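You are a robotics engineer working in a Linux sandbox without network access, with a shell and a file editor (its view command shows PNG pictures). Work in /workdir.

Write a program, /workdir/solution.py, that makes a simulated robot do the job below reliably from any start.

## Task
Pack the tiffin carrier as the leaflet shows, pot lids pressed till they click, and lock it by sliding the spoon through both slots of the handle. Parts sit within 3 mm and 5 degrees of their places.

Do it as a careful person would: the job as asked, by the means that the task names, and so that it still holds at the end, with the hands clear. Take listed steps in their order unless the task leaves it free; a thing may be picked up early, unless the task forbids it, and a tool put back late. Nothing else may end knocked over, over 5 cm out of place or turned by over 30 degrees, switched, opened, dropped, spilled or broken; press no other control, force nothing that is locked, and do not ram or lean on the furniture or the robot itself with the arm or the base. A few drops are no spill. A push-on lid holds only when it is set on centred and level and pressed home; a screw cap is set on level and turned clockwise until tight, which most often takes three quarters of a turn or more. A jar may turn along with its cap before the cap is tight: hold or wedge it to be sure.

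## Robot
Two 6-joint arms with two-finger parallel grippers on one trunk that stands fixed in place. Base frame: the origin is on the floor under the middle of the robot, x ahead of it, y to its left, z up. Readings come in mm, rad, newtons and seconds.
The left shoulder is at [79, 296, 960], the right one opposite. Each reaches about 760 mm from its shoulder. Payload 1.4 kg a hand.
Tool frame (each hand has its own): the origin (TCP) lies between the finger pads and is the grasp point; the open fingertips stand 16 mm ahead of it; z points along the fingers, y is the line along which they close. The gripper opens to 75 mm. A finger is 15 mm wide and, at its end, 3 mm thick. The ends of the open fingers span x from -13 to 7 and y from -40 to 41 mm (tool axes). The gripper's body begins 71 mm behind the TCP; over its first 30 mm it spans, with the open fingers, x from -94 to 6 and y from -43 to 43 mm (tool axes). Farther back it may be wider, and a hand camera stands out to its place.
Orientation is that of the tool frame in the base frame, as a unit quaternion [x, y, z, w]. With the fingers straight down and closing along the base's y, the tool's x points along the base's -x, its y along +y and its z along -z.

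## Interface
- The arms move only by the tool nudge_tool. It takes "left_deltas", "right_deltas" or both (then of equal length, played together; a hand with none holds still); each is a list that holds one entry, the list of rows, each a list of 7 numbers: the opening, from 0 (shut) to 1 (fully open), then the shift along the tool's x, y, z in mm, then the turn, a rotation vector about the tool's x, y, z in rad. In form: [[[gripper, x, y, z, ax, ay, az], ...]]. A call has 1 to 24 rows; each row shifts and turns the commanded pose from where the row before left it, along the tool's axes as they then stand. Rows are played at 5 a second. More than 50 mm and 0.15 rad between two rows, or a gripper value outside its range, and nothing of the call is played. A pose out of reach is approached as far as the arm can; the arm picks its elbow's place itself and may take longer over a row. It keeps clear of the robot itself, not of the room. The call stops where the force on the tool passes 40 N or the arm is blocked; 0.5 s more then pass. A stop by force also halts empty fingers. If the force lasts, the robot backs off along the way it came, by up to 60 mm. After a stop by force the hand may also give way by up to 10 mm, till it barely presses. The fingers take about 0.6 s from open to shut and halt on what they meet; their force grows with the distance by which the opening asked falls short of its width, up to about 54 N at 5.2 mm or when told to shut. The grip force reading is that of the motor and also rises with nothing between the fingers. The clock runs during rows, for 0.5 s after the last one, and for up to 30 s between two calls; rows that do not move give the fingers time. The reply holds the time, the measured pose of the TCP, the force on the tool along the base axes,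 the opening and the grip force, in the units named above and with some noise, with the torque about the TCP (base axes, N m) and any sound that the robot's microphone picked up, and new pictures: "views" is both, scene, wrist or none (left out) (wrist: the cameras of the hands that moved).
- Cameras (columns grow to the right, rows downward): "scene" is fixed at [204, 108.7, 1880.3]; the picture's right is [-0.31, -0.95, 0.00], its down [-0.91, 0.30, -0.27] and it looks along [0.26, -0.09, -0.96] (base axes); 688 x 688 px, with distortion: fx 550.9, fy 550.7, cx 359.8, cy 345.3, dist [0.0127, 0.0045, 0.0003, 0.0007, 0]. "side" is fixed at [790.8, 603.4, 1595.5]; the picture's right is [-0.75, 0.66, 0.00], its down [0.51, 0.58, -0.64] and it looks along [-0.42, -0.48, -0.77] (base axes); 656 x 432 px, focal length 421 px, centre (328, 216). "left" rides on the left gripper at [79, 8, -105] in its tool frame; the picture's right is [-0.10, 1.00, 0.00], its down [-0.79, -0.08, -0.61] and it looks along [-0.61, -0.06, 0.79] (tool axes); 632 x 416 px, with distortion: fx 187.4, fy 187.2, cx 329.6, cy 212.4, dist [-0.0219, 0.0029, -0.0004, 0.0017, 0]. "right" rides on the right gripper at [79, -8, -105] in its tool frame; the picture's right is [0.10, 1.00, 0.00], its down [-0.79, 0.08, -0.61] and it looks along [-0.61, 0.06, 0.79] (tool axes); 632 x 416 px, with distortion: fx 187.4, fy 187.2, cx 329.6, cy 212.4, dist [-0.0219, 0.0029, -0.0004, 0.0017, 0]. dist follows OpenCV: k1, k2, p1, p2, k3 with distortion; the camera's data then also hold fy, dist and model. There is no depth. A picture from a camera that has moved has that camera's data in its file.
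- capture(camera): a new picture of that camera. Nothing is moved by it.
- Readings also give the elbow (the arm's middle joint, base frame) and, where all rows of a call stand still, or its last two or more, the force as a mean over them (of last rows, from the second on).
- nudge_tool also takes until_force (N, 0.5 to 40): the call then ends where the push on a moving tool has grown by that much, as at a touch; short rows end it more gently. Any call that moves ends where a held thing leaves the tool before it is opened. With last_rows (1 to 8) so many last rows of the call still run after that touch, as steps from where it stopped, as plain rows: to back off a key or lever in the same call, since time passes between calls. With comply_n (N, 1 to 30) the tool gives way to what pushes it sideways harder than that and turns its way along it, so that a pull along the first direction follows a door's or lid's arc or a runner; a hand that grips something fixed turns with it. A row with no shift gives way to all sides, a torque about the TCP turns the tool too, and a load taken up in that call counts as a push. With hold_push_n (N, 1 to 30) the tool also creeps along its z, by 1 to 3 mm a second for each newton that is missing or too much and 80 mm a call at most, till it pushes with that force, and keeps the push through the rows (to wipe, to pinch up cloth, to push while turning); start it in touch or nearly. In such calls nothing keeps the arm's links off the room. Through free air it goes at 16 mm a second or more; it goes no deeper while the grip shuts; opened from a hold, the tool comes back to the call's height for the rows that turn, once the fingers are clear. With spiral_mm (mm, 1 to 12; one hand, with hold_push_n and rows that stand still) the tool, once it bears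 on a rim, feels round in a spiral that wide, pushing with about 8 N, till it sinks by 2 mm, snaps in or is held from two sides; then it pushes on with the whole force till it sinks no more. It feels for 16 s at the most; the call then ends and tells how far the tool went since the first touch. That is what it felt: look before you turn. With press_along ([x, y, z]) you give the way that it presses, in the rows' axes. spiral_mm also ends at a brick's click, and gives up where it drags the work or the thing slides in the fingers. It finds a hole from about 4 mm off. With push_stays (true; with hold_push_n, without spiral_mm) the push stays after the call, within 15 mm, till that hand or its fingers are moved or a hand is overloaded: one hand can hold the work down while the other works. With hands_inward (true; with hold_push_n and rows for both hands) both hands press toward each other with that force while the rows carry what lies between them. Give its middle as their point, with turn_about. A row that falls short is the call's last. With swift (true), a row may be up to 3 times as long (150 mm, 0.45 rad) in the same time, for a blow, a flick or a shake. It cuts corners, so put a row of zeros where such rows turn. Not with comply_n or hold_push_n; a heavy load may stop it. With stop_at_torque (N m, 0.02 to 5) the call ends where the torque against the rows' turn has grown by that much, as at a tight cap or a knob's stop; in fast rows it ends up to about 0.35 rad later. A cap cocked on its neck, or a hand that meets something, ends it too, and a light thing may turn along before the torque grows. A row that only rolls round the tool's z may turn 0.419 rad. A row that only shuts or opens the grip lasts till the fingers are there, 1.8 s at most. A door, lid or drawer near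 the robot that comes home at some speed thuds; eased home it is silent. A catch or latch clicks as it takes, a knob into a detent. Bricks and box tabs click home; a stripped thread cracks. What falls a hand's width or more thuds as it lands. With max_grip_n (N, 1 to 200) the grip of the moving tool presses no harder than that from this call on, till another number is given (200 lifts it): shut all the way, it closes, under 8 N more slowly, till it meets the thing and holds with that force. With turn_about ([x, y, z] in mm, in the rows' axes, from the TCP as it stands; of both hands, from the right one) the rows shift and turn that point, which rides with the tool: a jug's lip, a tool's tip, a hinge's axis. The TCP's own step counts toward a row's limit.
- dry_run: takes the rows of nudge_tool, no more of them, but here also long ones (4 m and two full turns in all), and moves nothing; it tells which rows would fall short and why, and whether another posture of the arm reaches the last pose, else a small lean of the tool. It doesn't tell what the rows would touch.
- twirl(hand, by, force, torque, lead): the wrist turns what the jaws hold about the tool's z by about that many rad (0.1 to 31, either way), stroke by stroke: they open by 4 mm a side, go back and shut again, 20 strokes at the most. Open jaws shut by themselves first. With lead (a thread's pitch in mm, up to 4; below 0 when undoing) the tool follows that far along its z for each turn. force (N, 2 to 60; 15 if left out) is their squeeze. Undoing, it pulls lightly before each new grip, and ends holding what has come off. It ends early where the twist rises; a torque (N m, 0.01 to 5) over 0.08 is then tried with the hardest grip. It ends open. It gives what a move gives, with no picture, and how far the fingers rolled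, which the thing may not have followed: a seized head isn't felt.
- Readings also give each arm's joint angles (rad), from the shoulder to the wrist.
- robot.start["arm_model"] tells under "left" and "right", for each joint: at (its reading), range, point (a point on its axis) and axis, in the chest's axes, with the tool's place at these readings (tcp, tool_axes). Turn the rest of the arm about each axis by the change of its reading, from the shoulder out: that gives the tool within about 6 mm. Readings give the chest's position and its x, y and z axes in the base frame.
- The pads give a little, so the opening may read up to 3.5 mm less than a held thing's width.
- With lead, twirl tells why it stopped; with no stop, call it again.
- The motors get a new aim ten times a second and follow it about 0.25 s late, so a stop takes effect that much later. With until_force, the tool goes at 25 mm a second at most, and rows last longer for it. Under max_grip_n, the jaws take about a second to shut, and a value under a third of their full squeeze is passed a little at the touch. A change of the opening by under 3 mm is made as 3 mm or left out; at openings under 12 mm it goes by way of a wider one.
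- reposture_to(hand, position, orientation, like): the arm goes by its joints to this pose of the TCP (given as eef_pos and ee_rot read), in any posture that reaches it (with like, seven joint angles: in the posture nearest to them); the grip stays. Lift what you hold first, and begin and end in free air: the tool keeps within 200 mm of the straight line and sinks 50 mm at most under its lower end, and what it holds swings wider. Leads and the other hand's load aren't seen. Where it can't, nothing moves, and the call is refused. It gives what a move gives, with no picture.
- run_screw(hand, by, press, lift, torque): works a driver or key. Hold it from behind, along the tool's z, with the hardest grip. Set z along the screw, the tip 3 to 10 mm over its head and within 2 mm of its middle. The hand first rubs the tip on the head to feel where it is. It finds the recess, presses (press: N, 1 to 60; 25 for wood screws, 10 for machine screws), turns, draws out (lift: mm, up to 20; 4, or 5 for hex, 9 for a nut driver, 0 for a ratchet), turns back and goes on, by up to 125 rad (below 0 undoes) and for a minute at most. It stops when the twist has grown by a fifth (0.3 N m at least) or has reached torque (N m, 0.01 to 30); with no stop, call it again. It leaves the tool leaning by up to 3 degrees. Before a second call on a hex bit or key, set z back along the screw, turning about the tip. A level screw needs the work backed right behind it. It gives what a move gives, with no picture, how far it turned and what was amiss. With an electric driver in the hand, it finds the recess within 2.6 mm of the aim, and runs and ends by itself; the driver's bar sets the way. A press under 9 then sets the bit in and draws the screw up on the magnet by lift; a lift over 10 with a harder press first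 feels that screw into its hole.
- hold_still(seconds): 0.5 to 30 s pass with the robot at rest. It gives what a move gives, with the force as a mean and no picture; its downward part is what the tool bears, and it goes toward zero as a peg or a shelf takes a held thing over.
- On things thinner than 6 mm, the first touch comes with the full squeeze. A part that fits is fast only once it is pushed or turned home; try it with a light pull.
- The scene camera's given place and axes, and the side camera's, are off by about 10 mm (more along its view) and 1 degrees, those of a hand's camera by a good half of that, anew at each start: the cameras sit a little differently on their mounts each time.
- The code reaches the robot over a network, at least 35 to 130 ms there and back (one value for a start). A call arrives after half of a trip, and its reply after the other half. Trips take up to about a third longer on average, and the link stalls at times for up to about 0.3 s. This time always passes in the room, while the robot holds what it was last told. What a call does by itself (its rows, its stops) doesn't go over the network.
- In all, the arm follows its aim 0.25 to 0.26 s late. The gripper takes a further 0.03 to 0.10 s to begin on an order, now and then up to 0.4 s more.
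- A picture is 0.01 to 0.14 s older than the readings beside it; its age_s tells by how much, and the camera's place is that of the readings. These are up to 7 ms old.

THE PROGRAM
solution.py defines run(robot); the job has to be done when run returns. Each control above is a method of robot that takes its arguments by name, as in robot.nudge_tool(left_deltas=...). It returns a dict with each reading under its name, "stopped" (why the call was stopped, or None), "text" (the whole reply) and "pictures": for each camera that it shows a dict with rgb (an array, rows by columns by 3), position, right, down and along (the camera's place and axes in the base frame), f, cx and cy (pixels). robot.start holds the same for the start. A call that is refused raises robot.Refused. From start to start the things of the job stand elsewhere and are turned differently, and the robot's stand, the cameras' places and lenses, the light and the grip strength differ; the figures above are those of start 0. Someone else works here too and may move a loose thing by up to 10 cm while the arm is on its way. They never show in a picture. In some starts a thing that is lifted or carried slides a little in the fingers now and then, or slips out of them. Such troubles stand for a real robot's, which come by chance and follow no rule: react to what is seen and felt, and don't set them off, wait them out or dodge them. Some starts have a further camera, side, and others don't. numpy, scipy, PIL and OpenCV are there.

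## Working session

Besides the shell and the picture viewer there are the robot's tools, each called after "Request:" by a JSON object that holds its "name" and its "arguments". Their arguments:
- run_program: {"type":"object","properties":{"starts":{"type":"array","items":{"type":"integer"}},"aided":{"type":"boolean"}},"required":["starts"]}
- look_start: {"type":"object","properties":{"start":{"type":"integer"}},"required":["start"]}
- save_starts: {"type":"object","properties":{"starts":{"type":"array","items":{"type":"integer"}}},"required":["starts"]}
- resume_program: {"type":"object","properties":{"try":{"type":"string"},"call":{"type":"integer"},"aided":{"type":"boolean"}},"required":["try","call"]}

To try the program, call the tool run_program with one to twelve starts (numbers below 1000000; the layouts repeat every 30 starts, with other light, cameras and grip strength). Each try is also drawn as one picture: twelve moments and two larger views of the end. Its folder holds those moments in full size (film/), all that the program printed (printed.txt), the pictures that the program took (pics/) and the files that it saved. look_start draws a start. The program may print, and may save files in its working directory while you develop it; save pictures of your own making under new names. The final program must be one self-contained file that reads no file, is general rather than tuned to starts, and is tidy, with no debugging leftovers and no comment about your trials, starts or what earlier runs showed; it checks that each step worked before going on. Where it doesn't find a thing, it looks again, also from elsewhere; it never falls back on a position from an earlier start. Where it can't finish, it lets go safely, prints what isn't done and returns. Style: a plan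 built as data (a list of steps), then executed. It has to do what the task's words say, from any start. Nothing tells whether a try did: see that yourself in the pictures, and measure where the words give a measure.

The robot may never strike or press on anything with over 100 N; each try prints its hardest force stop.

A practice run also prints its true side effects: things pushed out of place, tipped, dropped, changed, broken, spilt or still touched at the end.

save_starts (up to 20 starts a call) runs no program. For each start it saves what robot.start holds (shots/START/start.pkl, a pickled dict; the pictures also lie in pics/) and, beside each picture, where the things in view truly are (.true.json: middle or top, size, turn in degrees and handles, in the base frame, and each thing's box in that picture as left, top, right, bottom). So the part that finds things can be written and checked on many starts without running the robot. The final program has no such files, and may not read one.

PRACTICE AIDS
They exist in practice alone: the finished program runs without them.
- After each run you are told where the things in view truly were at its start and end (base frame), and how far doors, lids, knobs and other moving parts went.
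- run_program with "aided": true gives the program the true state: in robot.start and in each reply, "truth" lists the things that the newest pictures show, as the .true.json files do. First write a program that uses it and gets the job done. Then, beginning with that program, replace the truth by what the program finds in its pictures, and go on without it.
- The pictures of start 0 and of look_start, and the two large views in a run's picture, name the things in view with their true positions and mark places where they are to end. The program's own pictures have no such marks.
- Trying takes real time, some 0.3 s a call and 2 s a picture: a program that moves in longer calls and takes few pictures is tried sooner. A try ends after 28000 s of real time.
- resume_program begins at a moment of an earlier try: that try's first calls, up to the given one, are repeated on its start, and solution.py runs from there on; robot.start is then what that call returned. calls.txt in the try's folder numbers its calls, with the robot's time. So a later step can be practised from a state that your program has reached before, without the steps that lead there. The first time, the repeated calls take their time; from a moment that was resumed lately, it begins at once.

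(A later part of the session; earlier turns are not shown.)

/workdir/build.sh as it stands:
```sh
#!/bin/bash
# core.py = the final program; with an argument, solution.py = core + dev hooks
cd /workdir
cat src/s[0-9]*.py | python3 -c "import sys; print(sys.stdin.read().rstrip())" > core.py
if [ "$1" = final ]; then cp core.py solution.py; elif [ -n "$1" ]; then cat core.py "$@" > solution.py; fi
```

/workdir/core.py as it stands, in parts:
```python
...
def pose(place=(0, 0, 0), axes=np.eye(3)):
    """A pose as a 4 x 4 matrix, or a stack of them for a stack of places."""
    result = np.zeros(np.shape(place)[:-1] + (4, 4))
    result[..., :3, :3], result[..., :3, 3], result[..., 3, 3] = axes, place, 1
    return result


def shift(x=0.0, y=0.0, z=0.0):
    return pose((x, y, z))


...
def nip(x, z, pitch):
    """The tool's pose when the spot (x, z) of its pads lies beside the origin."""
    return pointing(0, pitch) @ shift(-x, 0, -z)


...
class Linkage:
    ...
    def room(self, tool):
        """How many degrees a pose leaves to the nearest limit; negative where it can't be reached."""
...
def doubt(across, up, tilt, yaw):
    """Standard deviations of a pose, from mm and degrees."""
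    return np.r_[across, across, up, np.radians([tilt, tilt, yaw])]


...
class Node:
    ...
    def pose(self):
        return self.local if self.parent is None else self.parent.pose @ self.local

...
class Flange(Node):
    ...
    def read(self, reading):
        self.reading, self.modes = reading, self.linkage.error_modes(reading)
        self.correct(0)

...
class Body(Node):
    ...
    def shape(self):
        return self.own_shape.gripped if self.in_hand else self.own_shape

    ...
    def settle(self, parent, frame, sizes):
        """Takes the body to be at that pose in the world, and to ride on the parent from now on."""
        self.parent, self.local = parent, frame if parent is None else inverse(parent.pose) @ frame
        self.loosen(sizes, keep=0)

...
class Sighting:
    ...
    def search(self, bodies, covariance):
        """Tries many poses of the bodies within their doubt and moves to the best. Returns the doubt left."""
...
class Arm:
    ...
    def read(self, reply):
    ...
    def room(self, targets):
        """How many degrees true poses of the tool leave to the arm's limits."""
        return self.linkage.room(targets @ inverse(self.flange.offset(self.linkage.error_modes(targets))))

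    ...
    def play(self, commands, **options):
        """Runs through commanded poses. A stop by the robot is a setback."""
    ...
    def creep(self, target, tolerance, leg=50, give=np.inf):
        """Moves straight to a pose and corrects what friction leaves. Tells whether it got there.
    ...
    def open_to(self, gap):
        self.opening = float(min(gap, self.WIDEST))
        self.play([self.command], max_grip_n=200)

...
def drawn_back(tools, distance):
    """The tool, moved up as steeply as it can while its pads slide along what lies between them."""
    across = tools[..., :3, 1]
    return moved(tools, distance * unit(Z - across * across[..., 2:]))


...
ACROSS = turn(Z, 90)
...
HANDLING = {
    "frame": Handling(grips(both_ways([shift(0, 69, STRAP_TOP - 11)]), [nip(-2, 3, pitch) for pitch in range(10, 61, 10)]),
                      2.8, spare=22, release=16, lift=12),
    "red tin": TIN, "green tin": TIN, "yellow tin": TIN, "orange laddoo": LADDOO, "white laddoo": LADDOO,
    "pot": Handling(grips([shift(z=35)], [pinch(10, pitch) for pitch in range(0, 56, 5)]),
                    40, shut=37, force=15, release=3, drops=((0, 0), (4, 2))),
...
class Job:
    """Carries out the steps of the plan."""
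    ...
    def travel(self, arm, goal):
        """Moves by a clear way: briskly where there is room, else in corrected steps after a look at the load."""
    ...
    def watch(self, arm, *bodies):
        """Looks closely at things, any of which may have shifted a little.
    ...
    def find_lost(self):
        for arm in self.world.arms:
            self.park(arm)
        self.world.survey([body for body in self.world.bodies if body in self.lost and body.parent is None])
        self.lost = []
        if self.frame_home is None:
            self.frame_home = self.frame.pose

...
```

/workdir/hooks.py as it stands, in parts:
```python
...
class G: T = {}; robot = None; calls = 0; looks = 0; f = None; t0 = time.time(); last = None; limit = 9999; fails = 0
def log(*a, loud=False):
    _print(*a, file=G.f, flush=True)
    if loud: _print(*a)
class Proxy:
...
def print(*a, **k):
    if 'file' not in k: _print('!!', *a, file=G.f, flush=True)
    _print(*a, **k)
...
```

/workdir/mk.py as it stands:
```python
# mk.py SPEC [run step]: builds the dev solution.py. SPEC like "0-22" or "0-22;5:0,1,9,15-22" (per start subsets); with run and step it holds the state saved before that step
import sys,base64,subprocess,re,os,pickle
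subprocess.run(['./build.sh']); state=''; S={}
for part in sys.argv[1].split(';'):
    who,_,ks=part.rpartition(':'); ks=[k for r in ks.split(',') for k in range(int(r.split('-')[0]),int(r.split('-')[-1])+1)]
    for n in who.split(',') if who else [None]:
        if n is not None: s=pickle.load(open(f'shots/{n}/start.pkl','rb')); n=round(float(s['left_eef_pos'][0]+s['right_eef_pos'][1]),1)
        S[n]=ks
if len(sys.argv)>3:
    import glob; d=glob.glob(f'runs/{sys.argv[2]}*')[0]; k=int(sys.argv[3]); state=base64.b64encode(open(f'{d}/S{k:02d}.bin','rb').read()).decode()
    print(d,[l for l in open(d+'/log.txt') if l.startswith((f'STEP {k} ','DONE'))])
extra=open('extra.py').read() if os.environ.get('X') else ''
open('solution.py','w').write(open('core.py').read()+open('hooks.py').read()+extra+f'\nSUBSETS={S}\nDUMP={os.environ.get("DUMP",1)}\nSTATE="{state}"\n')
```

```bash
cd /workdir && python3 lg.py 030_start92 17 19 | cut -c1-220 | grep -v LOOK | head -100; cat ov2.py | head -30
```

```text
STEP 17 roll call 406
WAY roll right cost 7.2 drop 8 from [ 395.8 -425.6  759.2] pick h-90 p25 r-10 put h98 p26 r-10 grip [ -2.2 -12.2  22.9]
c407 r3 [390.6 -52.9 964.4] lag [-1.1 1.0 0.8] 0.2 F [4 2 1] g15.9
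c408 r22 [408.7 -412.0 836.3] lag [-1.9 -0.5 0.9] 0.2 F [2 0 -0] g15.9
c409 r1 [408.4 -411.8 836.0] lag [-1.6 -0.7 1.2] 0.2 F [1 0 1] g31.8
c411 r2 [403.4 -412.4 809.8] lag [-1.3 0 0.2] 0.4 F [1 1 -0] g31.8
c412 r2 [398.4 -412.7 782.0] lag [-1.6 -0.4 0.6] 0.1 F [-0 1 1] g31.8
c413 r2 [397.7 -412.7 781.7] lag [-0.9 -0.4 0.9] 0.2 F [1 1 -1] g18.6  STOP the right arm was stopped: stopped in row 2 (right hand): the held thing left the tool; the commanded pose is now the measured one
c414 r2 [397.7 -412.5 781.6] lag [0 -0.2 0.1] 0 F [2 -0 -1] g18.6
!! roll: the fingers missed the roll
c415 r1 [397.7 -412.4 781.6] lag [0 -0.3 0.1] 0.2 F [-0 0 -0] g24.6
c416 r2 [400.1 -412.5 809.1] lag [1.2 -0.6 0.4] 0.3 F [1 -1 -2] g24.6
c417 r3 [407.6 -413.0 836.6] lag [0.4 -0.6 0] 0.3 F [3 -1 -0] g24.6
c418 r8 [140.9 -506.0 1009.1] lag [1.2 1.1 0.1] 0.3 F [0 -2 0] g24.6
locate ['roll'] 1
c420 r7 [322.8 -398.5 1008.9] lag [1.7 0.5 0.2] 0.2 F [-1 -0 1] g24.6
c422 r6 [143.0 -504.1 1009.1] lag [0 0.2 -0.3] 0.3 F [-1 2 -0] g24.6
locate ['roll'] 2
c423 r6 [322.5 -397.0 1007.9] lag [1.9 -1.1 1.2] 0.1 F [-0 -0 -1] g24.6
c425 r6 [143.5 -506.2 1009.2] lag [-0.6 1.3 0.3] 0.2 F [-1 2 -1] g24.6
locate ['roll'] 3
c426 r6 [324.7 -396.8 1009.1] lag [-0.5 -1.0 0.5] 0.2 F [-2 1 -1] g24.6
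c428 r6 [142.9 -504.4 1009.1] lag [-1.2 -0.1 0.2] 0.2 F [-1 -1 1] g24.6
locate ['roll'] 4
c429 r6 [320.9 -400.9 1009.8] lag [2.3 2.5 -0.3] 0.1 F [-3 1 -2] g24.6
c431 r6 [144.6 -502.2 1008.2] lag [-1.8 -0.8 0.8] 0.2 F [-1 2 -3] g24.6
locate ['roll'] 5
c432 r6 [323.8 -398.6 1007.3] lag [-0.6 0.4 2.2] 0.3 F [-1 1 -1] g24.6
c434 r6 [141.9 -504.5 1008.1] lag [-0.9 0.4 1.9] 0.3 F [-0 2 -1] g24.6
WAY roll right cost 7.4 drop 8 from [ 291.3 -425.5  759.1] pick h-90 p30 r-10 put h98 p31 r-10 grip [-2.2 -4.3 22.6]
c435 r6 [301.4 -422.2 836.3] lag [0.9 1.5 1.3] 0.3 F [-2 -0 -1] g24.6
c436 r1 [301.5 -422.0 836.2] lag [0.8 1.3 1.4] 0.3 F [-1 -0 1] g31.5
c438 r2 [298.3 -422.0 810.2] lag [-0.5 1.4 0.3] 0.2 F [-0 -1 0] g31.5
c439 r3 [293.6 -420.9 782.2] lag [-0.1 0.7 0.2] 0.3 F [-0 -0 1] g31.5
c440 r2 [293.3 -422.0 781.9] lag [0.2 1.8 0.5] 0.2 F [0 -0 1] g19.2
c441 r4 [292.2 -421.3 835.7] lag [1.0 0.2 1.6] 0.2 F [0 0 -1] g19.2 T[292 -440 822 y-89 t1]
c443 r19 [391.0 -130.9 1054.6] lag [0.1 0.5 1.1] 0.3 F [-2 -2 -2] g19.2 T[396 -149 1042 y13 t2]
c445 r5 [414.9 -112.9 1035.4] lag [1.1 1.1 0.6] 0.3 F [1 -0 1] g19.2 T[419 -127 1023 y31 t2]
c446 r5 [441.0 -93.3 1015.5] lag [0.8 0.8 0.4] 0.3 F [-1 0 -1] g19.2 T[445 -107 1003 y47 t2]
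c447 r5 [465.3 -73.6 994.8] lag [1.3 0.3 0.9] 0.1 F [-4 -1 -2] g19.2 T[469 -86 983 y64 t2]
c448 r5 [490.4 -55.0 975.1] lag [1.1 0.6 0.9] 0.3 F [-2 -1 -1] g19.2 T[493 -66 963 y81 t2]
c449 r5 [515.0 -36.4 955.7] lag [1.1 1.2 0.4] 0.2 F [-4 -1 -2] g19.2 T[517 -47 944 y98 t2]
c451 r3 [514.6 -34.9 917.4] lag [1.2 0.7 1.1] 0.2 F [1 0 2] g19.2 T[518 -47 906 y98 t2]
c453 r2 [515.0 -33.7 899.1] lag [0 0.7 -0.1] 0.3 F [2 1 1] g19.2 T[518 -46 887 y98 t2]
c454 r1 [514.1 -35.2 896.7] lag [0.2 2.1 1.7] 0.4 F [4 1 -0] g19.2 T[516 -46 884 y98 t2]
c455 r1 [513.1 -33.5 896.4] lag [1.1 1.2 2.9] 0.4 F [1 0 -0] g19.2 T[516 -45 884 y98 t2]
c456 r1 [514.3 -33.3 898.6] lag [0.5 0.8 1.9] 0.4 F [-1 -0 -0] g19.2 T[517 -45 886 y98 t2]
c457 r1 [514.8 -32.6 900.2] lag [0 0.1 0.3] 0.2 F [0 -0 -0] g25.2
c458 r3 [510.7 -33.6 929.2] lag [-0.5 1.3 2.5] 0.4 F [-2 -1 -1] g25.2
MISFIT roll [0.6 0 0.2] [-0.6 0.2 0 0 0 0.2]
FRAME [482.4 -34.8 758.9 0 0.1 7.5] | yellow tin [0.4 0.8 105.5 -0.1 2.0 -179.8]  | roll [33.9 1.0 108.8 1.3 0 0.5] T[517 -44 878 y98 t1]
TRUE roll [32.5 1.5 36.0] yaw 0 tilt 1 basetilt 1 est [-0.6 0.2 0 0 0 0.2] goal [34.0 0 3.4]
STEP 18 roll call 459
WAY roll right cost 5.8 drop 8 from [ 343.6 -425.5  759.1] pick h-90 p35 r0 put h98 p36 r0 grip [-0.   3.6 22.4]
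c461 r28 [346.1 -431.8 839.5] lag [-2.0 3.3 -1.4] 0.2 F [0 0 -2] g25.2
c462 r1 [346.3 -431.5 839.7] lag [-2.2 2.9 -1.6] 0.4 F [0 0 -0] g32.1
c464 r1 [345.4 -429.6 838.2] lag [-1.6 2.9 -0.7] 0.1 F [-2 -1 1] g32.1
c466 r2 [344.5 -429.9 811.5] lag [-0.7 3.4 -1.8] 0.3 F [1 0 1] g32.1
c467 r3 [344.2 -427.8 781.3] lag [0.1 1.9 -1.2] 0.4 F [-0 0 1] g32.1
c468 r1 [345.5 -428.1 780.8] lag [-0.3 1.3 -0.3] 0.2 F [-2 1 -0] g32.1
c469 r2 [345.6 -428.2 780.9] lag [-0.4 1.4 -0.4] 0.2 F [-0 0 0] g18.9  STOP the right arm was stopped: stopped in row 2 (right hand): the held thing left the tool; the commanded pose is now the measured one
c470 r2 [345.6 -428.2 780.9] lag [0 0 0] 0 F [0 -0 0] g18.9
c471 r4 [344.6 -426.8 834.1] lag [0.6 0.3 1.1] 0.2 F [0 -0 -2] g18.9 T[345 -439 822 y-90 t0]
c473 r38 [381.4 -267.6 912.3] lag [103.0 238.1 47.0] 163.9 F [-3 -2 -1] g18.9 T[381 -279 901 y-66 t0] STOP the right arm was stopped: stopped in row 6 (right hand): the held thing left the tool; the commanded pose is now
!! roll: the right arm was stopped: stopped in row 6 (right hand): the held thing left the tool; the commanded pose is now the measured one
c474 r6 [344.9 -428.1 836.3] lag [0.7 0.7 -0.1] 0.3 F [-0 -0 -0] g18.9 T[346 -440 825 y-90 t0]
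c475 r1 [344.8 -428.0 823.0] lag [0.9 0.6 -0.3] 0.1 F [-1 -1 0] g18.9 T[346 -440 811 y-90 t0]
c476 r2 [346.1 -428.8 808.3] lag [-0.1 1.4 0] 0.2 F [-1 1 1] g18.9 T[347 -441 797 y-90 t0]
c477 r1 [345.1 -427.5 795.1] lag [0.3 0.6 -0.6] 0.4 F [-0 -0 0] g18.9 T[346 -440 784 y-90 t0]
c478 r2 [345.4 -427.8 780.5] lag [0.2 0.5 -0.4] 0.3 F [0 -1 1] g18.9 T[347 -440 769 y-90 t0]
c479 r1 [345.8 -427.8 780.1] lag [-0.2 0.5 0.1] 0.2 F [-2 0 0] g24.9
c480 r3 [345.1 -428.0 808.5] lag [1.2 0.8 1.2] 0.4 F [1 -0 -1] g24.9
c481 r7 [141.1 -502.9 1008.9] lag [1.5 -0.7 0.9] 0.2 F [-1 3 -2] g24.9
locate ['roll'] 1
c483 r6 [271.9 -394.6 1010.5] lag [0.9 0.7 -0.8] 0.2 F [-1 0 -2] g24.9
c485 r6 [143.0 -504.3 1009.0] lag [-0.4 0.4 -0.2] 0.2 F [0 1 0] g24.9
WAY roll right cost 6.3 drop 8 from [ 397.2 -425.9  758.8] pick h-89 p35 r-0 put h98 p36 r0 grip [-0.   3.6 22.4]
c486 r8 [397.2 -427.7 837.4] lag [0.5 -1.5 -1.3] 0.3 F [-3 0 -0] g24.9
c487 r1 [397.4 -427.2 837.7] lag [0.3 -2.0 -1.6] 0.4 F [-0 -0 0] g31.8
c489 r2 [396.7 -427.3 809.4] lag [-0.2 -1.5 -0.5] 0.2 F [1 -0 0] g31.8
c490 r3 [395.7 -429.9 781.8] lag [-1.0 -0.4 -1.2] 0.4 F [1 -0 0] g31.8
c491 r1 [394.9 -429.2 780.3] lag [-0.9 -0.6 -0.1] 0.1 F [1 1 -1] g31.8
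c492 r2 [394.9 -429.1 780.2] lag [-0.9 -0.7 0] 0.1 F [-0 0 0] g18.9
!! roll: the fingers missed the roll
c493 r1 [395.0 -428.9 780.2] lag [-1.0 -0.9 0] 0.1 F [-0 -0 0] g24.9
c494 r2 [394.0 -428.5 806.4] lag [0 -1.1 1.5] 0.3 F [1 -1 -1] g24.9
c495 r3 [394.8 -430.1 835.3] lag [-0.3 0 1.8] 0.4 F [0 -1 0] g24.9
c496 r8 [139.6 -504.6 1011.3] lag [1.9 0.2 -0.8] 0.4 F [-0 1 -1] g24.9
locate ['roll'] 1
c498 r6 [323.1 -396.8 1010.5] lag [0.9 -1.5 -1.1] 0.2 F [-2 1 -1] g24.9
c500 r6 [141.3 -504.1 1009.0] lag [1.1 -0.9 -0.5] 0.2 F [-0 2 -1] g24.9
locate ['roll'] 2
c501 r7 [324.3 -399.2 1007.3] lag [0 0.2 1.3] 0.2 F [-2 1 -2] g24.9
c503 r6 [141.6 -504.9 1009.0] lag [0.6 0.4 0.5] 0.3 F [-1 1 -1] g24.9
locate ['roll'] 3
c504 r6 [319.1 -398.8 1009.1] lag [1.6 1.0 0.4] 0.4 F [-3 1 -2] g24.9
c506 r6 [141.9 -503.6 1008.0] lag [0.9 -0.4 1.4] 0.1 F [-1 1 -2] g24.9
locate ['roll'] 4
c507 r6 [317.9 -398.0 1012.1] lag [1.1 0 -2.2] 0.4 F [-3 2 -1] g24.9
c509 r6 [142.6 -503.2 1009.2] lag [0.1 -1.3 -1.0] 0.2 F [0 2 -1] g24.9
# ov2.py scale cols run:look[:body[:half]] ... crops around a body (default whole picture), with and without dots
from off import *
s=float(sys.argv[1]); ims=[]
for a in sys.argv[3:]:
    a=a.split(':'); w,arm,p,_=look(a[0],int(a[1])); box=None
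    if len(a)>2:
        B=[b for b in w.bodies if b.name==a[2].replace('_',' ')]; b=min(B,key=lambda b:np.linalg.norm(b.pose[:3,3]-(arm.pose[:3,3] if arm else 0)))
        h=int(a[3]) if len(a)>3 else 60; c=p.project(carry(b.pose,b.shape.outline(np.array([0,0,900.]))[0])).mean(0); x=int(np.clip(c[0],h,p.width-h)); y=int(np.clip(c[1],h,p.height-h)); box=(x-h,y-h,x+h,y+h)
    for d in ([False,True] if os.environ.get('RAW') else [True]): ims.append(overlay(w,arm,p,s,box,d,':'.join(a[:2])))
save(grid(ims,int(sys.argv[2])))
```

```bash
cd /workdir && export OMP_NUM_THREADS=1 && grep -n "LOOK" runs/030_start92/log.txt | awk '$4>="c409" && $4<="c500"' | cut -c1-160 | head -40; sed -n 719,742p runs/030_start93/log.txt | cut -c1-200
```

```text
8:  LOOK 2 c5 l hand[4.4 15.7 -1.1 -0.7 2.7 1.7] fg0.61  | handle 294 s0.16 c0.0 d[1.1 -0.2 0.0 0.0 0.0 0.0]
66:  LOOK 17 c44 l hand[0.1 0.2 0.6 -0.1 0.1 0.1] fg0.59  | red tin 968 s0.37 c-1.0 d[-0.2 0.1 -0.4 -0.0 0.2 0.1] | frame 728 s0.31 c-1.0 d[-1.3 -0.8 -0.0 -0.0 
73:  LOOK 18 c49 l hand[0.0 -0.5 0.3 -0.0 0.0 0.1] fg0.57  | red tin 1288 s0.36 c-1.0 d[0.4 0.1 -0.2 -0.2 -0.6 3.2] | frame 512 s0.14 c-1.0 d[0.5 -0.1 -0.0 0.0 
651:  LOOK 122 c410 r hand[-0.1 0.4 0.0 -0.0 -0.0 0.0] fg0.54  | roll 245 s0.51 c1.0 d[-0.1 -0.2 -0.0 -0.0 -0.0 -0.1]
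687:  LOOK 123 c419 scene  | frame 173 s0.21 c-1.0 d[0.1 0.0 0.0 0.0 0.0 0.0] | roll 127 s0.32 c1.0 d[3.6 -0.2 -0.0 0.0 -0.0 -0.1]
689:  LOOK 124 c421 r hand[-0.0 -0.1 -0.2 -0.1 0.0 0.1] fg0.58  | frame 569 s0.23 c-1.0 d[-0.0 0.0 -0.1 0.0 -0.0 -0.0] | roll 126 s0.17 c1.0 d[0.1 0.1 0.0 0.0 0
692:  LOOK 125 c422 scene  | frame 173 s0.21 c-1.0 d[0.0 0.0 -0.0 0.0 0.0 0.0] | roll 127 s0.32 c1.0 d[0.8 -0.2 -0.0 0.0 -0.0 -0.0]
694:  LOOK 126 c424 r hand[0.2 0.1 -0.2 -0.1 0.1 0.0] fg0.58  | frame 569 s0.25 c-1.0 d[-0.0 -0.0 -0.0 0.0 -0.0 -0.0] | roll 125 s0.20 c1.0 d[-0.0 0.1 0.0 -0.0 
697:  LOOK 127 c425 scene  | frame 173 s0.21 c-1.0 d[0.0 0.0 -0.0 0.0 0.0 0.0] | roll 127 s0.32 c1.0 d[0.8 -0.2 -0.0 0.0 -0.0 -0.0]
699:  LOOK 128 c427 r hand[0.1 -0.1 -0.2 -0.0 0.0 0.0] fg0.58  | roll 125 s0.17 c1.0 d[-0.0 -0.0 0.0 -0.0 0.0 0.0]
702:  LOOK 129 c428 scene  | frame 173 s0.21 c-1.0 d[0.0 0.0 -0.0 0.0 0.0 0.0] | roll 127 s0.33 c1.0 d[0.8 -0.3 -0.0 0.0 -0.0 -0.0]
704:  LOOK 130 c430 r hand[-0.0 -0.4 -0.0 0.1 -0.0 0.0] fg0.57  | frame 569 s0.24 c-1.0 d[-0.0 0.0 -0.0 0.0 0.0 -0.0] | roll 125 s0.19 c1.0 d[0.0 0.0 -0.0 -0.0 
707:  LOOK 131 c431 scene  | frame 172 s0.21 c-1.0 d[-0.0 0.0 -0.0 0.0 0.0 0.0] | roll 127 s0.32 c1.0 d[0.8 -0.3 -0.0 0.0 0.0 -0.0]
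709:  LOOK 132 c433 r hand[0.1 0.2 -0.2 -0.1 0.0 -0.0] fg0.58  | frame 576 s0.24 c-1.0 d[0.0 -0.0 -0.0 0.0 0.0 -0.0] | roll 126 s0.18 c1.0 d[-0.0 0.1 0.0 -0.0 0
714:  LOOK 133 c437 r hand[0.3 -0.1 -0.2 -0.0 0.0 -0.0] fg0.46  | roll 266 s0.47 c1.0 d[-0.4 0.2 -0.0 -0.0 -0.0 0.5]
721:  LOOK 134 c442 r hand[0.3 -0.0 -0.0 -0.0 0.0 -0.0] fg0.48  | roll 182 s0.51 c0.3 d[-0.0 0.0 0.2 -0.2 -0.0 0.0]
723:  LOOK 135 c444 r hand[-0.6 -0.9 -0.1 0.1 -0.1 0.2] fg0.60  | roll 180 s0.52 c0.6 d[0.0 -0.0 0.1 0.0 0.0 -0.0]
730:  LOOK 136 c450 r hand[-0.4 0.5 -0.1 -0.0 -0.0 -0.0] fg0.46  | yellow tin 1185 s0.40 c-1.0 d[0.1 0.0 0.1 -0.0 0.0 0.0] | frame 467 s0.30 c-1.0 d[-0.1 -0.1 -
733:  LOOK 137 c452 r hand[0.7 -0.4 -0.5 0.0 0.1 0.0] fg0.56  | yellow tin 974 s0.46 c-1.0 d[0.1 0.0 0.1 -0.0 0.1 -0.0] | frame 522 s0.32 c-1.0 d[-0.4 0.6 -0.0 
742:  LOOK 138 c459 r hand[-0.3 -0.5 -0.8 0.1 -0.0 0.0] fg0.55  | yellow tin 1045 s0.45 c-1.0 d[-0.0 0.0 -0.0 -0.0 -0.0 0.0] | frame 582 s0.33 c-1.0 d[-0.0 -0.4
750:  LOOK 139 c463 r hand[-0.4 0.7 -0.4 -0.1 -0.0 0.1] fg0.38  | roll 287 s0.51 c1.0 d[-1.6 -0.0 0.0 -0.0 -0.0 0.0]
753:  LOOK 140 c465 r hand[-0.1 0.1 -0.0 -0.0 -0.0 0.0] fg0.39  | roll 284 s0.51 c1.0 d[-0.2 -0.1 0.0 -0.0 -0.0 -0.0]
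785:  LOOK 141 c472 r hand[0.2 0.3 -0.1 -0.0 0.0 -0.0] fg0.39  | roll 182 s0.46 c0.3 d[-0.0 0.0 0.3 -0.1 0.0 -0.0]
820:  LOOK 142 c482 scene  | frame 172 s0.20 c-1.0 d[0.1 0.0 0.0 0.0 0.0 0.0] | roll 126 s0.55 c1.0 d[0.8 -0.4 -0.0 0.0 0.0 -0.1] | roll 127 s0.23 c1.0 d[0.1 -0
822:  LOOK 143 c484 r hand[-0.1 0.0 -0.1 -0.0 -0.0 0.0] fg0.62  | roll 121 s0.34 c1.0 d[0.2 0.3 0.0 0.0 -0.0 0.0]
827:  LOOK 144 c488 r hand[-0.3 -0.1 -0.1 0.0 -0.0 -0.0] fg0.46  | roll 281 s0.28 c1.0 d[2.6 -0.4 -0.0 0.0 -0.0 -0.3]
828:  LOOK 145 c488 r hand[-0.3 -0.2 -0.1 0.0 -0.0 -0.0] fg0.46  | roll 281 s0.29 c1.0 d[2.8 -0.5 -0.0 0.0 0.0 -0.5]
841:  LOOK 146 c497 scene  | frame 173 s0.20 c-1.0 d[0.0 0.0 -0.0 0.0 0.0 0.0] | roll 127 s0.32 c1.0 d[3.2 -0.1 -0.0 0.0 0.0 -0.1]
843:  LOOK 147 c499 r hand[-0.2 0.1 -0.1 -0.0 -0.0 0.0] fg0.58  | roll 125 s0.21 c1.0 d[0.0 0.0 -0.0 0.0 0.0 0.0]
846:  LOOK 148 c500 scene  | frame 172 s0.20 c-1.0 d[-0.0 0.0 -0.0 0.0 0.0 0.0] | roll 127 s0.32 c1.0 d[3.2 -0.1 -0.0 0.0 -0.0 -0.1]
   c472 r2 t872.6 r3.2 [418.9 -351.4 781.6] lag [1.6 -1.3 -0.2] 0.3 F [-2 -1 2] g18.4/0  STOP the right arm was stopped: stopped in row 2 (right hand): the held thing left the tool; the commanded pose
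time_s: 872.6
left_eef_pos: [130.5, 499.6, 1009.8]
left_ee_rot: [-0.565, 0.825, -0.007, -0.008]
left_wrist_force: [0.1, -0.8, 0.0]
left_mean force: [-0.16, -0.83, -0.46]
left_ft_torque: [-0.02, 0.03, 0.0]
left_finger_gap: 16.6
left_finger_force: 0.1
left_joint angles: [-1.227, -0.038, 0.0, 1.749, 1.452, 1.569, -0.028]
left_elbow: [62.9, 309.1, 1224.3]
right_eef_pos: [394.5, -343.7, 780.7]
right_ee_rot: [0.594, 0.709, -0.364, 0.107]
right_wrist_force: [-2.0, -1.1, 1.7]
right_mean force: [-0.77, -0.19, 1.12]
right_ft_torque: [0.01, -0.01, -0.01]
right_finger_gap: 18.4
right_finger_force: 0.0
right_joint angles: [0.077, 0.846, 0.0, 1.567, 1.162, 2.241, 1.623]
right_elbow: [277.0, -282.9, 1135.0]
right joints allow a turn about the tool's z of: [0.349, -3.84]
chest position: [-0.2, 0.1, 960.0]
chest axes: [[1.0, 0.0, 0.0], [0.0, 1.0, 0.0], [0.0, 0.0, 1.0]]
stopped in row 2 (right hand): the held thing left the tool; the commanded pose is now the measured one
```

```bash
cd /workdir && export OMP_NUM_THREADS=1 && RAW=1 python3 ov2.py 3 4 030_start93:137:roll:55 030_start93:140:roll:55 030_start93:162:roll:55 030_start93:139:roll:55 2>&1 | tail -3
```

```text
(no output)
```

View /workdir/v/m0.png

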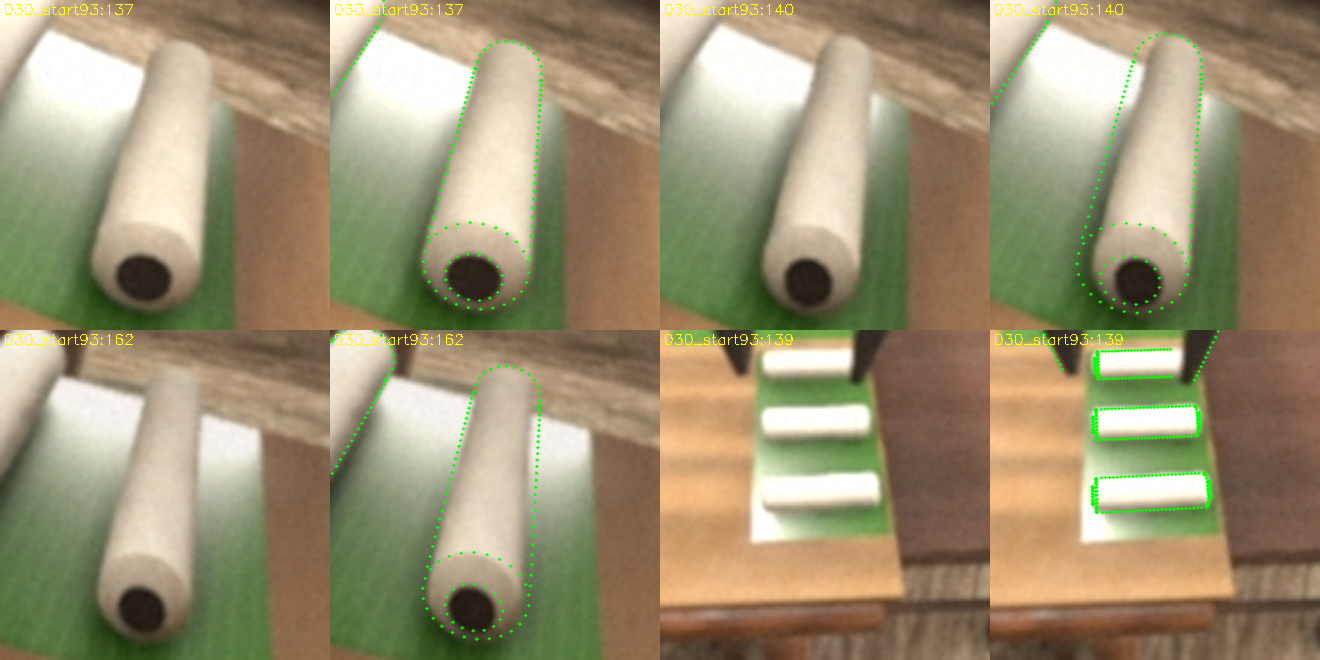

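```bash
cd /workdir && cat > gr.py <<'E'
import re,glob,sys
kind=sys.argv[1]
for f in sorted(glob.glob('runs/0*/log.txt')):
    name='';out=[];L=open(f).read().split('\n'); prev=None; way=''
    for i,l in enumerate(L):
        m=re.match(r'STEP \d+ (.*) call',l)
        if m: name=m.group(1)
        if l.startswith(' WAY'): way=re.search(r'pick h\S+ (p\S+ r\S+)',l); way=way.group(1).replace(' ','') if way else ''
        m=re.match(r'\s+c(\d+) (\w)(\d+) t([\d.]+) .* g([\d.]+)/(\d+)(.*)',l)
        if m and kind in name:
            g=float(m.group(5))
            if 'max_grip' in l and prev and g<prev[0]-3:
                n=re.search(r"max_grip_n': ([\d.]+)",l).group(1)
                nxt=[re.search(r' g([\d.]+/\d+)',x).group(1) for x in L[i+1:i+40] if re.match(r'\s+c\d+ ',x)][:1]
                out.append(f"{m.group(2)}{prev[0]:.0f}>{g}/{m.group(6)}{'S' if 'STOP' in l else ''}(n{float(n):g},{float(m.group(4))-prev[1]:.1f}s,{way})")
            prev=(g,float(m.group(4)))
    if out: print(f.split('/')[1],' '.join(out))
E
python3 gr.py roll | cut -c1-230; grep -n '"roll": Handling' -A3 src_old*/s9*.py | grep -E "shut|force" | cut -c1-200
```

```text
024_start0 r42>33.0/0(n200,1.0s,p40r-0) r33>18.1/4(n3,1.8s,p40r-0) r33>18.1/4(n3,2.0s,p40r0) r33>18.9/3(n3,2.0s,p40r-10)
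024_start13 r33>18.3/3(n3,1.9s,p30r0) r33>18.8/3(n3,2.0s,p40r0) r33>18.8/3(n3,1.6s,p40r-10)
024_start2 r33>17.8/6(n3,1.9s,p20r10) r33>18.0/5(n3,1.8s,p20r0) r33>17.6/7(n3,2.3s,p20r-10)
024_start22 r42>32.5/0(n200,1.0s,p40r0) r32>18.5/3(n3,1.8s,p40r-0) r32>17.1/8(n3,1.8s,p40r-0) r33>18.9/3(n3,2.0s,p40r-10)
024_start9 r42>32.6/0(n200,1.0s,p40r-0) r33>18.0/5(n3,1.8s,p40r-0) r33>19.0/4(n3,2.0s,p40r-10) r33>18.7/3(n3,1.8s,p40r-10)
025_start13 r43>32.8/0(n200,0.9s,) r33>18.6/4(n3,1.7s,) r33>18.8/3(n3,1.8s,) r33>18.6/4(n3,2.0s,) r32>18.6/4(n3,1.9s,)
026_start31 r32>17.7/7S(n3,2.1s,p40r10) r32>19.4/3(n3,2.0s,p40r10) r32>17.7/2S(n3,2.0s,p40r-0) r32>17.7/7S(n3,2.2s,p40r-10) r32>19.9/2(n3,1.8s,p40r-10)
026_start33 r42>32.2/0(n200,0.9s,p30r-20) r32>19.9/3(n3,2.8s,p30r-20) r32>19.6/2(n3,2.0s,p40r-10) r32>19.9/2(n3,2.0s,p40r-10) r32>17.9/5S(n3,1.9s,p40r-10) r32>20.2/2(n3,1.7s,p40r-20) r32>19.9/2(n3,1.8s,p40r-20)
026_start35 r32>17.9/6S(n3,2.1s,p40r10) r32>19.6/3(n3,2.3s,p40r10) r32>13.2/12S(n3,2.1s,p40r-0) r32>16.8/0(n3,1.8s,p20r-10) r32>18.8/0(n3,1.8s,p30r0) r32>16.8/0(n3,2.0s,p30r0) r32>16.8/1(n3,2.0s,p30r-10) r32>16.8/0(n3,1.8s,p30r-10
026_start37 r42>31.7/0(n200,2.1s,p40r10) r32>13.3/7S(n3,2.2s,p40r10) r32>16.6/0(n3,1.9s,p40r10) r32>18.7/14S(n3,2.0s,p40r10) r32>19.5/3(n3,2.1s,p40r10) r32>17.7/0S(n3,2.2s,p40r-10) r32>18.7/0(n3,1.9s,p40r-10) r32>16.6/1(n3,1.9s,p4
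026_start43 r32>18.4/0S(n3,2.2s,p30r-0) r32>17.2/0(n3,1.7s,p30r-0) r32>16.6/1(n3,2.0s,p30r-0) r32>16.6/0(n3,2.0s,p30r0) r32>19.6/3(n3,1.9s,p30r-10) r32>18.6/5(n3,1.8s,p40r-10)
026_start52 r42>32.6/0(n200,1.2s,p40r-0) r33>17.6/5(n3,2.2s,p40r-0) r32>19.5/3(n3,2.0s,p40r-10) r32>18.6/4(n3,2.1s,p40r-10)
028_start32 r32>19.2/3(n200,1.3s,p30r10) r32>18.0/4S(n200,1.2s,p30r-0) r32>18.7/4(n200,1.6s,p20r-10)
028_start33 r42>31.9/0(n200,1.2s,p40r-0) r32>17.9/4S(n200,1.2s,p40r-0) r32>18.5/4S(n200,1.3s,p40r-10) r32>17.6/8S(n200,1.8s,p40r-20)
028_start34 r32>18.9/3(n200,1.4s,p20r10) r32>18.2/4(n200,1.7s,p20r0) r32>18.9/4(n200,1.3s,p20r-10)
028_start46 r32>19.0/2(n200,1.4s,p30r10) r32>18.2/4S(n200,1.4s,p30r-0) r32>18.2/5S(n200,1.3s,p30r-10)
029_start55 r32>19.0/3(n200,1.1s,p40r-10) r32>18.1/5S(n200,1.6s,p30r-10) r32>18.8/4(n200,1.2s,p40r10)
029_start63 r42>31.8/0(n200,1.0s,p40r-20) r32>18.6/6S(n200,1.2s,p40r-20) r32>19.2/3(n200,1.2s,p40r-10) r32>18.0/5(n200,1.5s,p30r-10)
029_start65 r32>18.0/6S(n200,1.6s,p30r-10) r32>18.0/4(n200,1.4s,p40r-0) r32>17.7/6S(n200,1.0s,p40r10)
029_start68 r43>31.7/0(n200,0.9s,p20r-20) r32>17.4/9S(n200,1.4s,p20r-20) r32>17.8/7S(n200,1.0s,p20r-20) r32>18.0/6(n200,1.3s,p-0r10)
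029_start73 r32>19.2/4(n200,1.5s,p40r-10) r32>19.0/4(n200,1.3s,p30r-10) r32>18.5/5S(n200,1.2s,p40r10)
029_start78 r32>18.9/3(n200,1.3s,p20r-10) r32>17.8/5(n200,1.4s,p20r0) r32>18.4/5S(n200,1.1s,p20r10)
029_start82 r42>32.4/0(n200,1.1s,p40r-10) r32>19.2/4(n200,1.4s,p40r-10) r32>18.0/6S(n200,1.3s,p30r-10) r32>17.6/5S(n200,1.1s,p40r10)
029_start89 r32>18.7/3S(n200,1.1s,p40r-10) r32>17.8/5(n200,1.4s,p40r-10) r32>17.8/4S(n200,0.9s,p40r-0)
030_start103 r32>17.7/6S(n200,1.1s,p35r-10) r32>18.0/5(n200,1.6s,p35r-0) r32>18.0/6S(n200,1.2s,p35r10)
030_start63 r42>31.5/0(n200,1.3s,p40r-20) r32>19.2/4(n200,1.4s,p40r-20) r32>18.9/4(n200,1.9s,p40r-10) r32>18.0/4S(n200,1.4s,p45r0)
030_start90 r41>32.5/0(n200,1.2s,p40r-10) r32>19.0/3(n200,1.4s,p40r-10) r32>17.7/5(n200,1.6s,p40r-0) r32>18.2/5S(n200,1.2s,p40r10)
030_start92 r32>18.6/0S(n200,1.5s,p25r-10) r32>19.2/3(n200,1.5s,p30r-10) r32>18.9/3S(n200,1.3s,p35r0) r32>18.9/0(n200,1.4s,p35r-0) r32>19.5/4(n200,1.3s,p15r-10) r32>18.3/0(n200,1.5s,p15r0) r32>18.3/0(n200,1.4s,p25r-0) r32>18.3/0(n
030_start93 r42>31.7/0(n200,1.3s,p40r-20) r32>18.4/0S(n200,1.4s,p40r-20) r32>18.4/1(n200,1.3s,p40r-20) r32>18.7/0(n200,1.4s,p35r-20) r32>18.7/0(n200,1.4s,p40r-10) r32>18.7/0(n200,1.3s,p40r-10) r32>17.6/5S(n200,1.3s,p45r-0)
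030_start95 r32>18.2/5S(n200,1.4s,p30r-10) r32>18.7/3(n200,1.8s,p30r-0) r32>18.4/4S(n200,1.3s,p30r10)
030_start98 r42>31.6/0(n200,1.3s,p35r-10) r32>19.0/3(n200,1.5s,p40r-10) r32>18.7/3S(n200,1.3s,p35r-0) r32>18.4/5S(n200,1.4s,p35r10)
src_old2/s9_job.py-41-                           range(-30, 31, 10)), 21, force=3, drops=(0, 4, 8, 12, 16)),
src_old2/s9_job.py-42-    "carrier lid": Handling(grips([shift(z=24)], [pinch(13, pitch) for pitch in range(10, 51, 5)]), 28.4, force=40, spare=16, release=10),
src_old3/s9_job.py-41-                           range(-30, 31, 10)), 21, force=3, drops=(0, 4, 8, 12, 16)),
src_old3/s9_job.py-42-    "carrier lid": Handling(grips([shift(z=24)], [pinch(13, pitch) for pitch in range(10, 51, 5)]), 28.4, force=40, spare=16, release=10),
src_old4/s9_job.py-41-                           range(-30, 31, 10)), 21, force=3, spare=11, drops=(0, 4, 8, 12, 16)),
src_old4/s9_job.py-42-    "carrier lid": Handling(grips([shift(z=24)], [pinch(8, pitch) for pitch in range(10, 51, 5)]), 28.4, force=40, spare=16, release=10),
src_old5/s9_job.py-46-                           range(-30, 31, 10)), 21, shut=18.6, spare=11, drops=(0, 4, 8, 12, 16)),
src_old5/s9_job.py-48-                            28.4, force=40, spare=16, release=10, lean=2.6),
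src_old6/s9_job.py-48-                           range(-20, 21, 10)), 21, shut=18.6, spare=11, drops=(0, 4, 8, 12, 16), skid=8),
src_old6/s9_job.py-50-                            28.4, force=40, spare=16, release=10, lean=2.6),
src_old7/s9_job.py-48-                           range(-20, 21, 10)), 21, shut=18.6, spare=11, drops=(0, 4, 8, 12, 16), skid=8),
src_old7/s9_job.py-50-                            28.4, force=40, spare=16, release=10, lean=2.6),
```

```bash
cd /workdir && python3 gr.py laddoo | cut -c1-200 | tail -22; grep -n -i -E "roll|grip" e[0-9].py | grep -i grip | cut -c1-220 | head -30
```

```text
026_start52 r49>37.4/3(n3,1.8s,p50r-10) r49>37.1/4(n3,2.0s,p40r-10) r49>37.1/7(n3,2.0s,p50r-0) r49>36.5/6(n3,2.7s,p30r0)
028_start32 r48>36.5/4(n3,2.0s,p40r-5) r49>36.7/2(n3,2.0s,p10r-5) r49>36.7/5(n3,2.0s,p25r-0) r49>36.5/4(n3,2.0s,p25r5)
028_start33 r49>36.4/4(n3,2.0s,p45r-5) r49>36.1/20(n3,2.2s,p50r-5) r49>36.7/6(n3,2.5s,p45r5) r49>36.7/5(n3,2.1s,p35r5)
028_start34 r49>36.4/4(n3,2.1s,p40r-5) r49>36.4/7(n3,2.6s,p15r5) r49>36.4/22(n3,1.8s,p30r-5) r49>36.4/7(n3,2.4s,p30r-0)
028_start46 r49>37.2/3(n3,1.9s,p40r5) r49>36.7/3(n3,2.1s,p15r-5) r49>36.4/4(n3,2.1s,p30r5) r49>37.2/4(n3,2.1s,p25r0)
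029_start55 r49>36.2/4(n3,1.7s,p40r-10) r49>37.0/4(n3,1.7s,p45r-10) r49>36.6/7(n3,2.5s,p40r0) r49>37.1/2(n3,1.6s,p35r-0)
029_start60 l49>37.0/5(n3,1.9s,p50r10)
029_start61 r49>36.4/4(n3,1.8s,p40r-5)
029_start63 r49>36.3/4(n3,1.8s,p40r-10) r50>37.2/4(n3,1.9s,p45r-10) r49>37.2/6(n3,1.8s,p45r0) r49>36.9/6(n3,1.8s,p35r5)
029_start65 r49>36.3/3(n3,1.8s,p40r-5) r50>36.9/3(n3,1.8s,p10r-10) r49>36.9/5(n3,1.8s,p35r-0) r49>37.2/6(n3,2.4s,p25r-5)
029_start68 r49>36.3/4(n3,1.7s,p40r-10) r49>35.6/20(n3,1.7s,p40r-10) r49>36.3/4(n3,1.8s,p40r5) r50>37.0/3(n3,1.7s,p40r5) r50>37.2/4(n3,1.8s,p35r-0) r49>37.6/2(n3,1.6s,p20r-0)
029_start73 r48>36.7/5(n3,1.8s,p40r-10) r49>36.7/5(n3,1.8s,p45r-10) r49>36.7/6(n3,1.8s,p35r5) r49>36.5/4(n3,1.9s,p35r0)
029_start78 r49>36.9/2(n3,1.8s,p40r-5) r49>36.5/6(n3,1.8s,p40r-5) r49>37.1/2(n3,1.6s,p10r-10) r49>37.1/6(n3,1.8s,p20r0) r49>36.7/4(n3,1.9s,p25r0)
029_start82 r49>36.8/6(n3,1.8s,p40r-10) r49>36.4/5(n3,1.8s,p0r-10) r49>36.8/2(n3,1.9s,p40r0) r49>37.2/6(n3,2.4s,p30r5)
029_start89 r49>37.0/2(n3,1.5s,p40r-5) r49>36.7/5(n3,1.8s,p45r-10) r49>36.7/5(n3,1.8s,p40r0) r49>36.7/6(n3,1.8s,p35r0)
030_start103 r49>36.3/4(n3,2.0s,p40r-5) r49>36.9/4(n3,2.0s,p45r-5) r49>36.3/6(n3,2.8s,p35r-0) r50>36.9/2(n3,2.0s,p35r-0)
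030_start63 r49>36.6/6(n3,2.1s,p45r-10) r49>36.6/6(n3,2.0s,p50r-10) r49>36.9/2(n3,2.0s,p45r0) r49>37.5/3(n3,1.9s,p40r-0)
030_start90 r49>36.4/4(n3,2.0s,p40r-5) r49>37.7/2(n3,2.0s,p45r-10) r49>36.9/6(n3,2.0s,p45r5) r49>37.4/6(n3,2.5s,p35r5)
030_start92 r49>36.3/4(n3,2.1s,p40r-5) r50>36.6/2(n3,2.1s,p10r-0) r50>35.4/7(n3,2.9s,p10r0) r50>36.9/3(n3,2.0s,p25r-0) r49>36.6/6(n3,2.6s,p30r0)
030_start93 r49>37.1/4(n3,1.8s,p45r-5) r49>37.4/2(n3,1.8s,p45r-10) r49>37.4/4(n3,1.7s,p45r0) r49>37.8/2(n3,1.8s,p40r0)
030_start95 r49>36.7/6(n3,2.7s,p40r5) r49>35.6/9(n3,1.9s,p0r-5) r49>36.7/4(n3,2.1s,p30r-0) r49>37.1/3(n3,2.0s,p30r0)
030_start98 r49>37.1/2(n3,1.8s,p40r-5) r49>37.4/2(n3,1.9s,p10r-10) r49>37.1/3(n3,2.1s,p35r-0) r49>37.7/3(n3,2.1s,p35r-0)
e2.py:30:    # look at the other gripper
e3.py:7:    x.go('right',g=0,views=W,max_grip_n=20)
```

```bash
cd /workdir && cat > extra.py <<'E'

def run(robot):
    G.robot = robot; G.f = open('log.txt', 'w')
    job = Job(Proxy()); job.find_lost(); w = job.world; arm = w.arms[1]; H = HANDLING['roll']
    rolls = sorted([b for b in w.bodies if b.name == 'roll'], key=lambda b: b.pose[0, 3])
    def order(opening, n, rows=2):
        arm.opening = opening; t = G.last['time_s']
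        try: arm.play([arm.command] * rows, max_grip_n=n); s = ''
        except Setback: s = 'S'
        return f"{arm.gap}/{arm.squeeze:.1f}{s}({G.last['time_s'] - t:.1f})"
    for part, mode in zip(rolls, 'BCA'):
        g = shift(0, 0, 10.3) @ ACROSS @ nip(2.5, 13, 30)
        way = min(part.shape.turns, key=lambda t: -arm.room((part.pose @ t @ g)[None])[0])
        part.settle(None, part.pose @ way, doubt(2, .3, .3, 2))
        job.travel(arm, drawn_back(part.pose @ g, 55)); arm.open_to(32); job.watch(arm, part)
        arm.creep(drawn_back(part.pose @ g, 55), 2.5); job.watch(arm, part)
        arm.creep(part.pose @ g, 1.2, leg=30, give=8); txt = mode + ':'
        for shut in np.arange(19.9, 16.0, -0.2):
            if mode == 'A': r = order(shut, 200)
            if mode == 'B': r = order(shut, 3 if shut > 18.2 else 6)
            if mode == 'C': r = order(shut + 3.6, 200, 1).split('/')[0] + '>' + order(shut, 200)
            txt += f' {shut:.1f}={r}'
            broken = arm.gap < 19.3 and arm.squeeze < 1.2
            arm.open_to(32 if mode == 'A' else 28)
            if broken: txt += ' BROKEN'; break
        log(txt, loud=True)
        arm.creep(drawn_back(arm.pose, 55), 6)
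E
X=1 DUMP=0 python3 mk.py "0-22"
```

```text
(no output)
```

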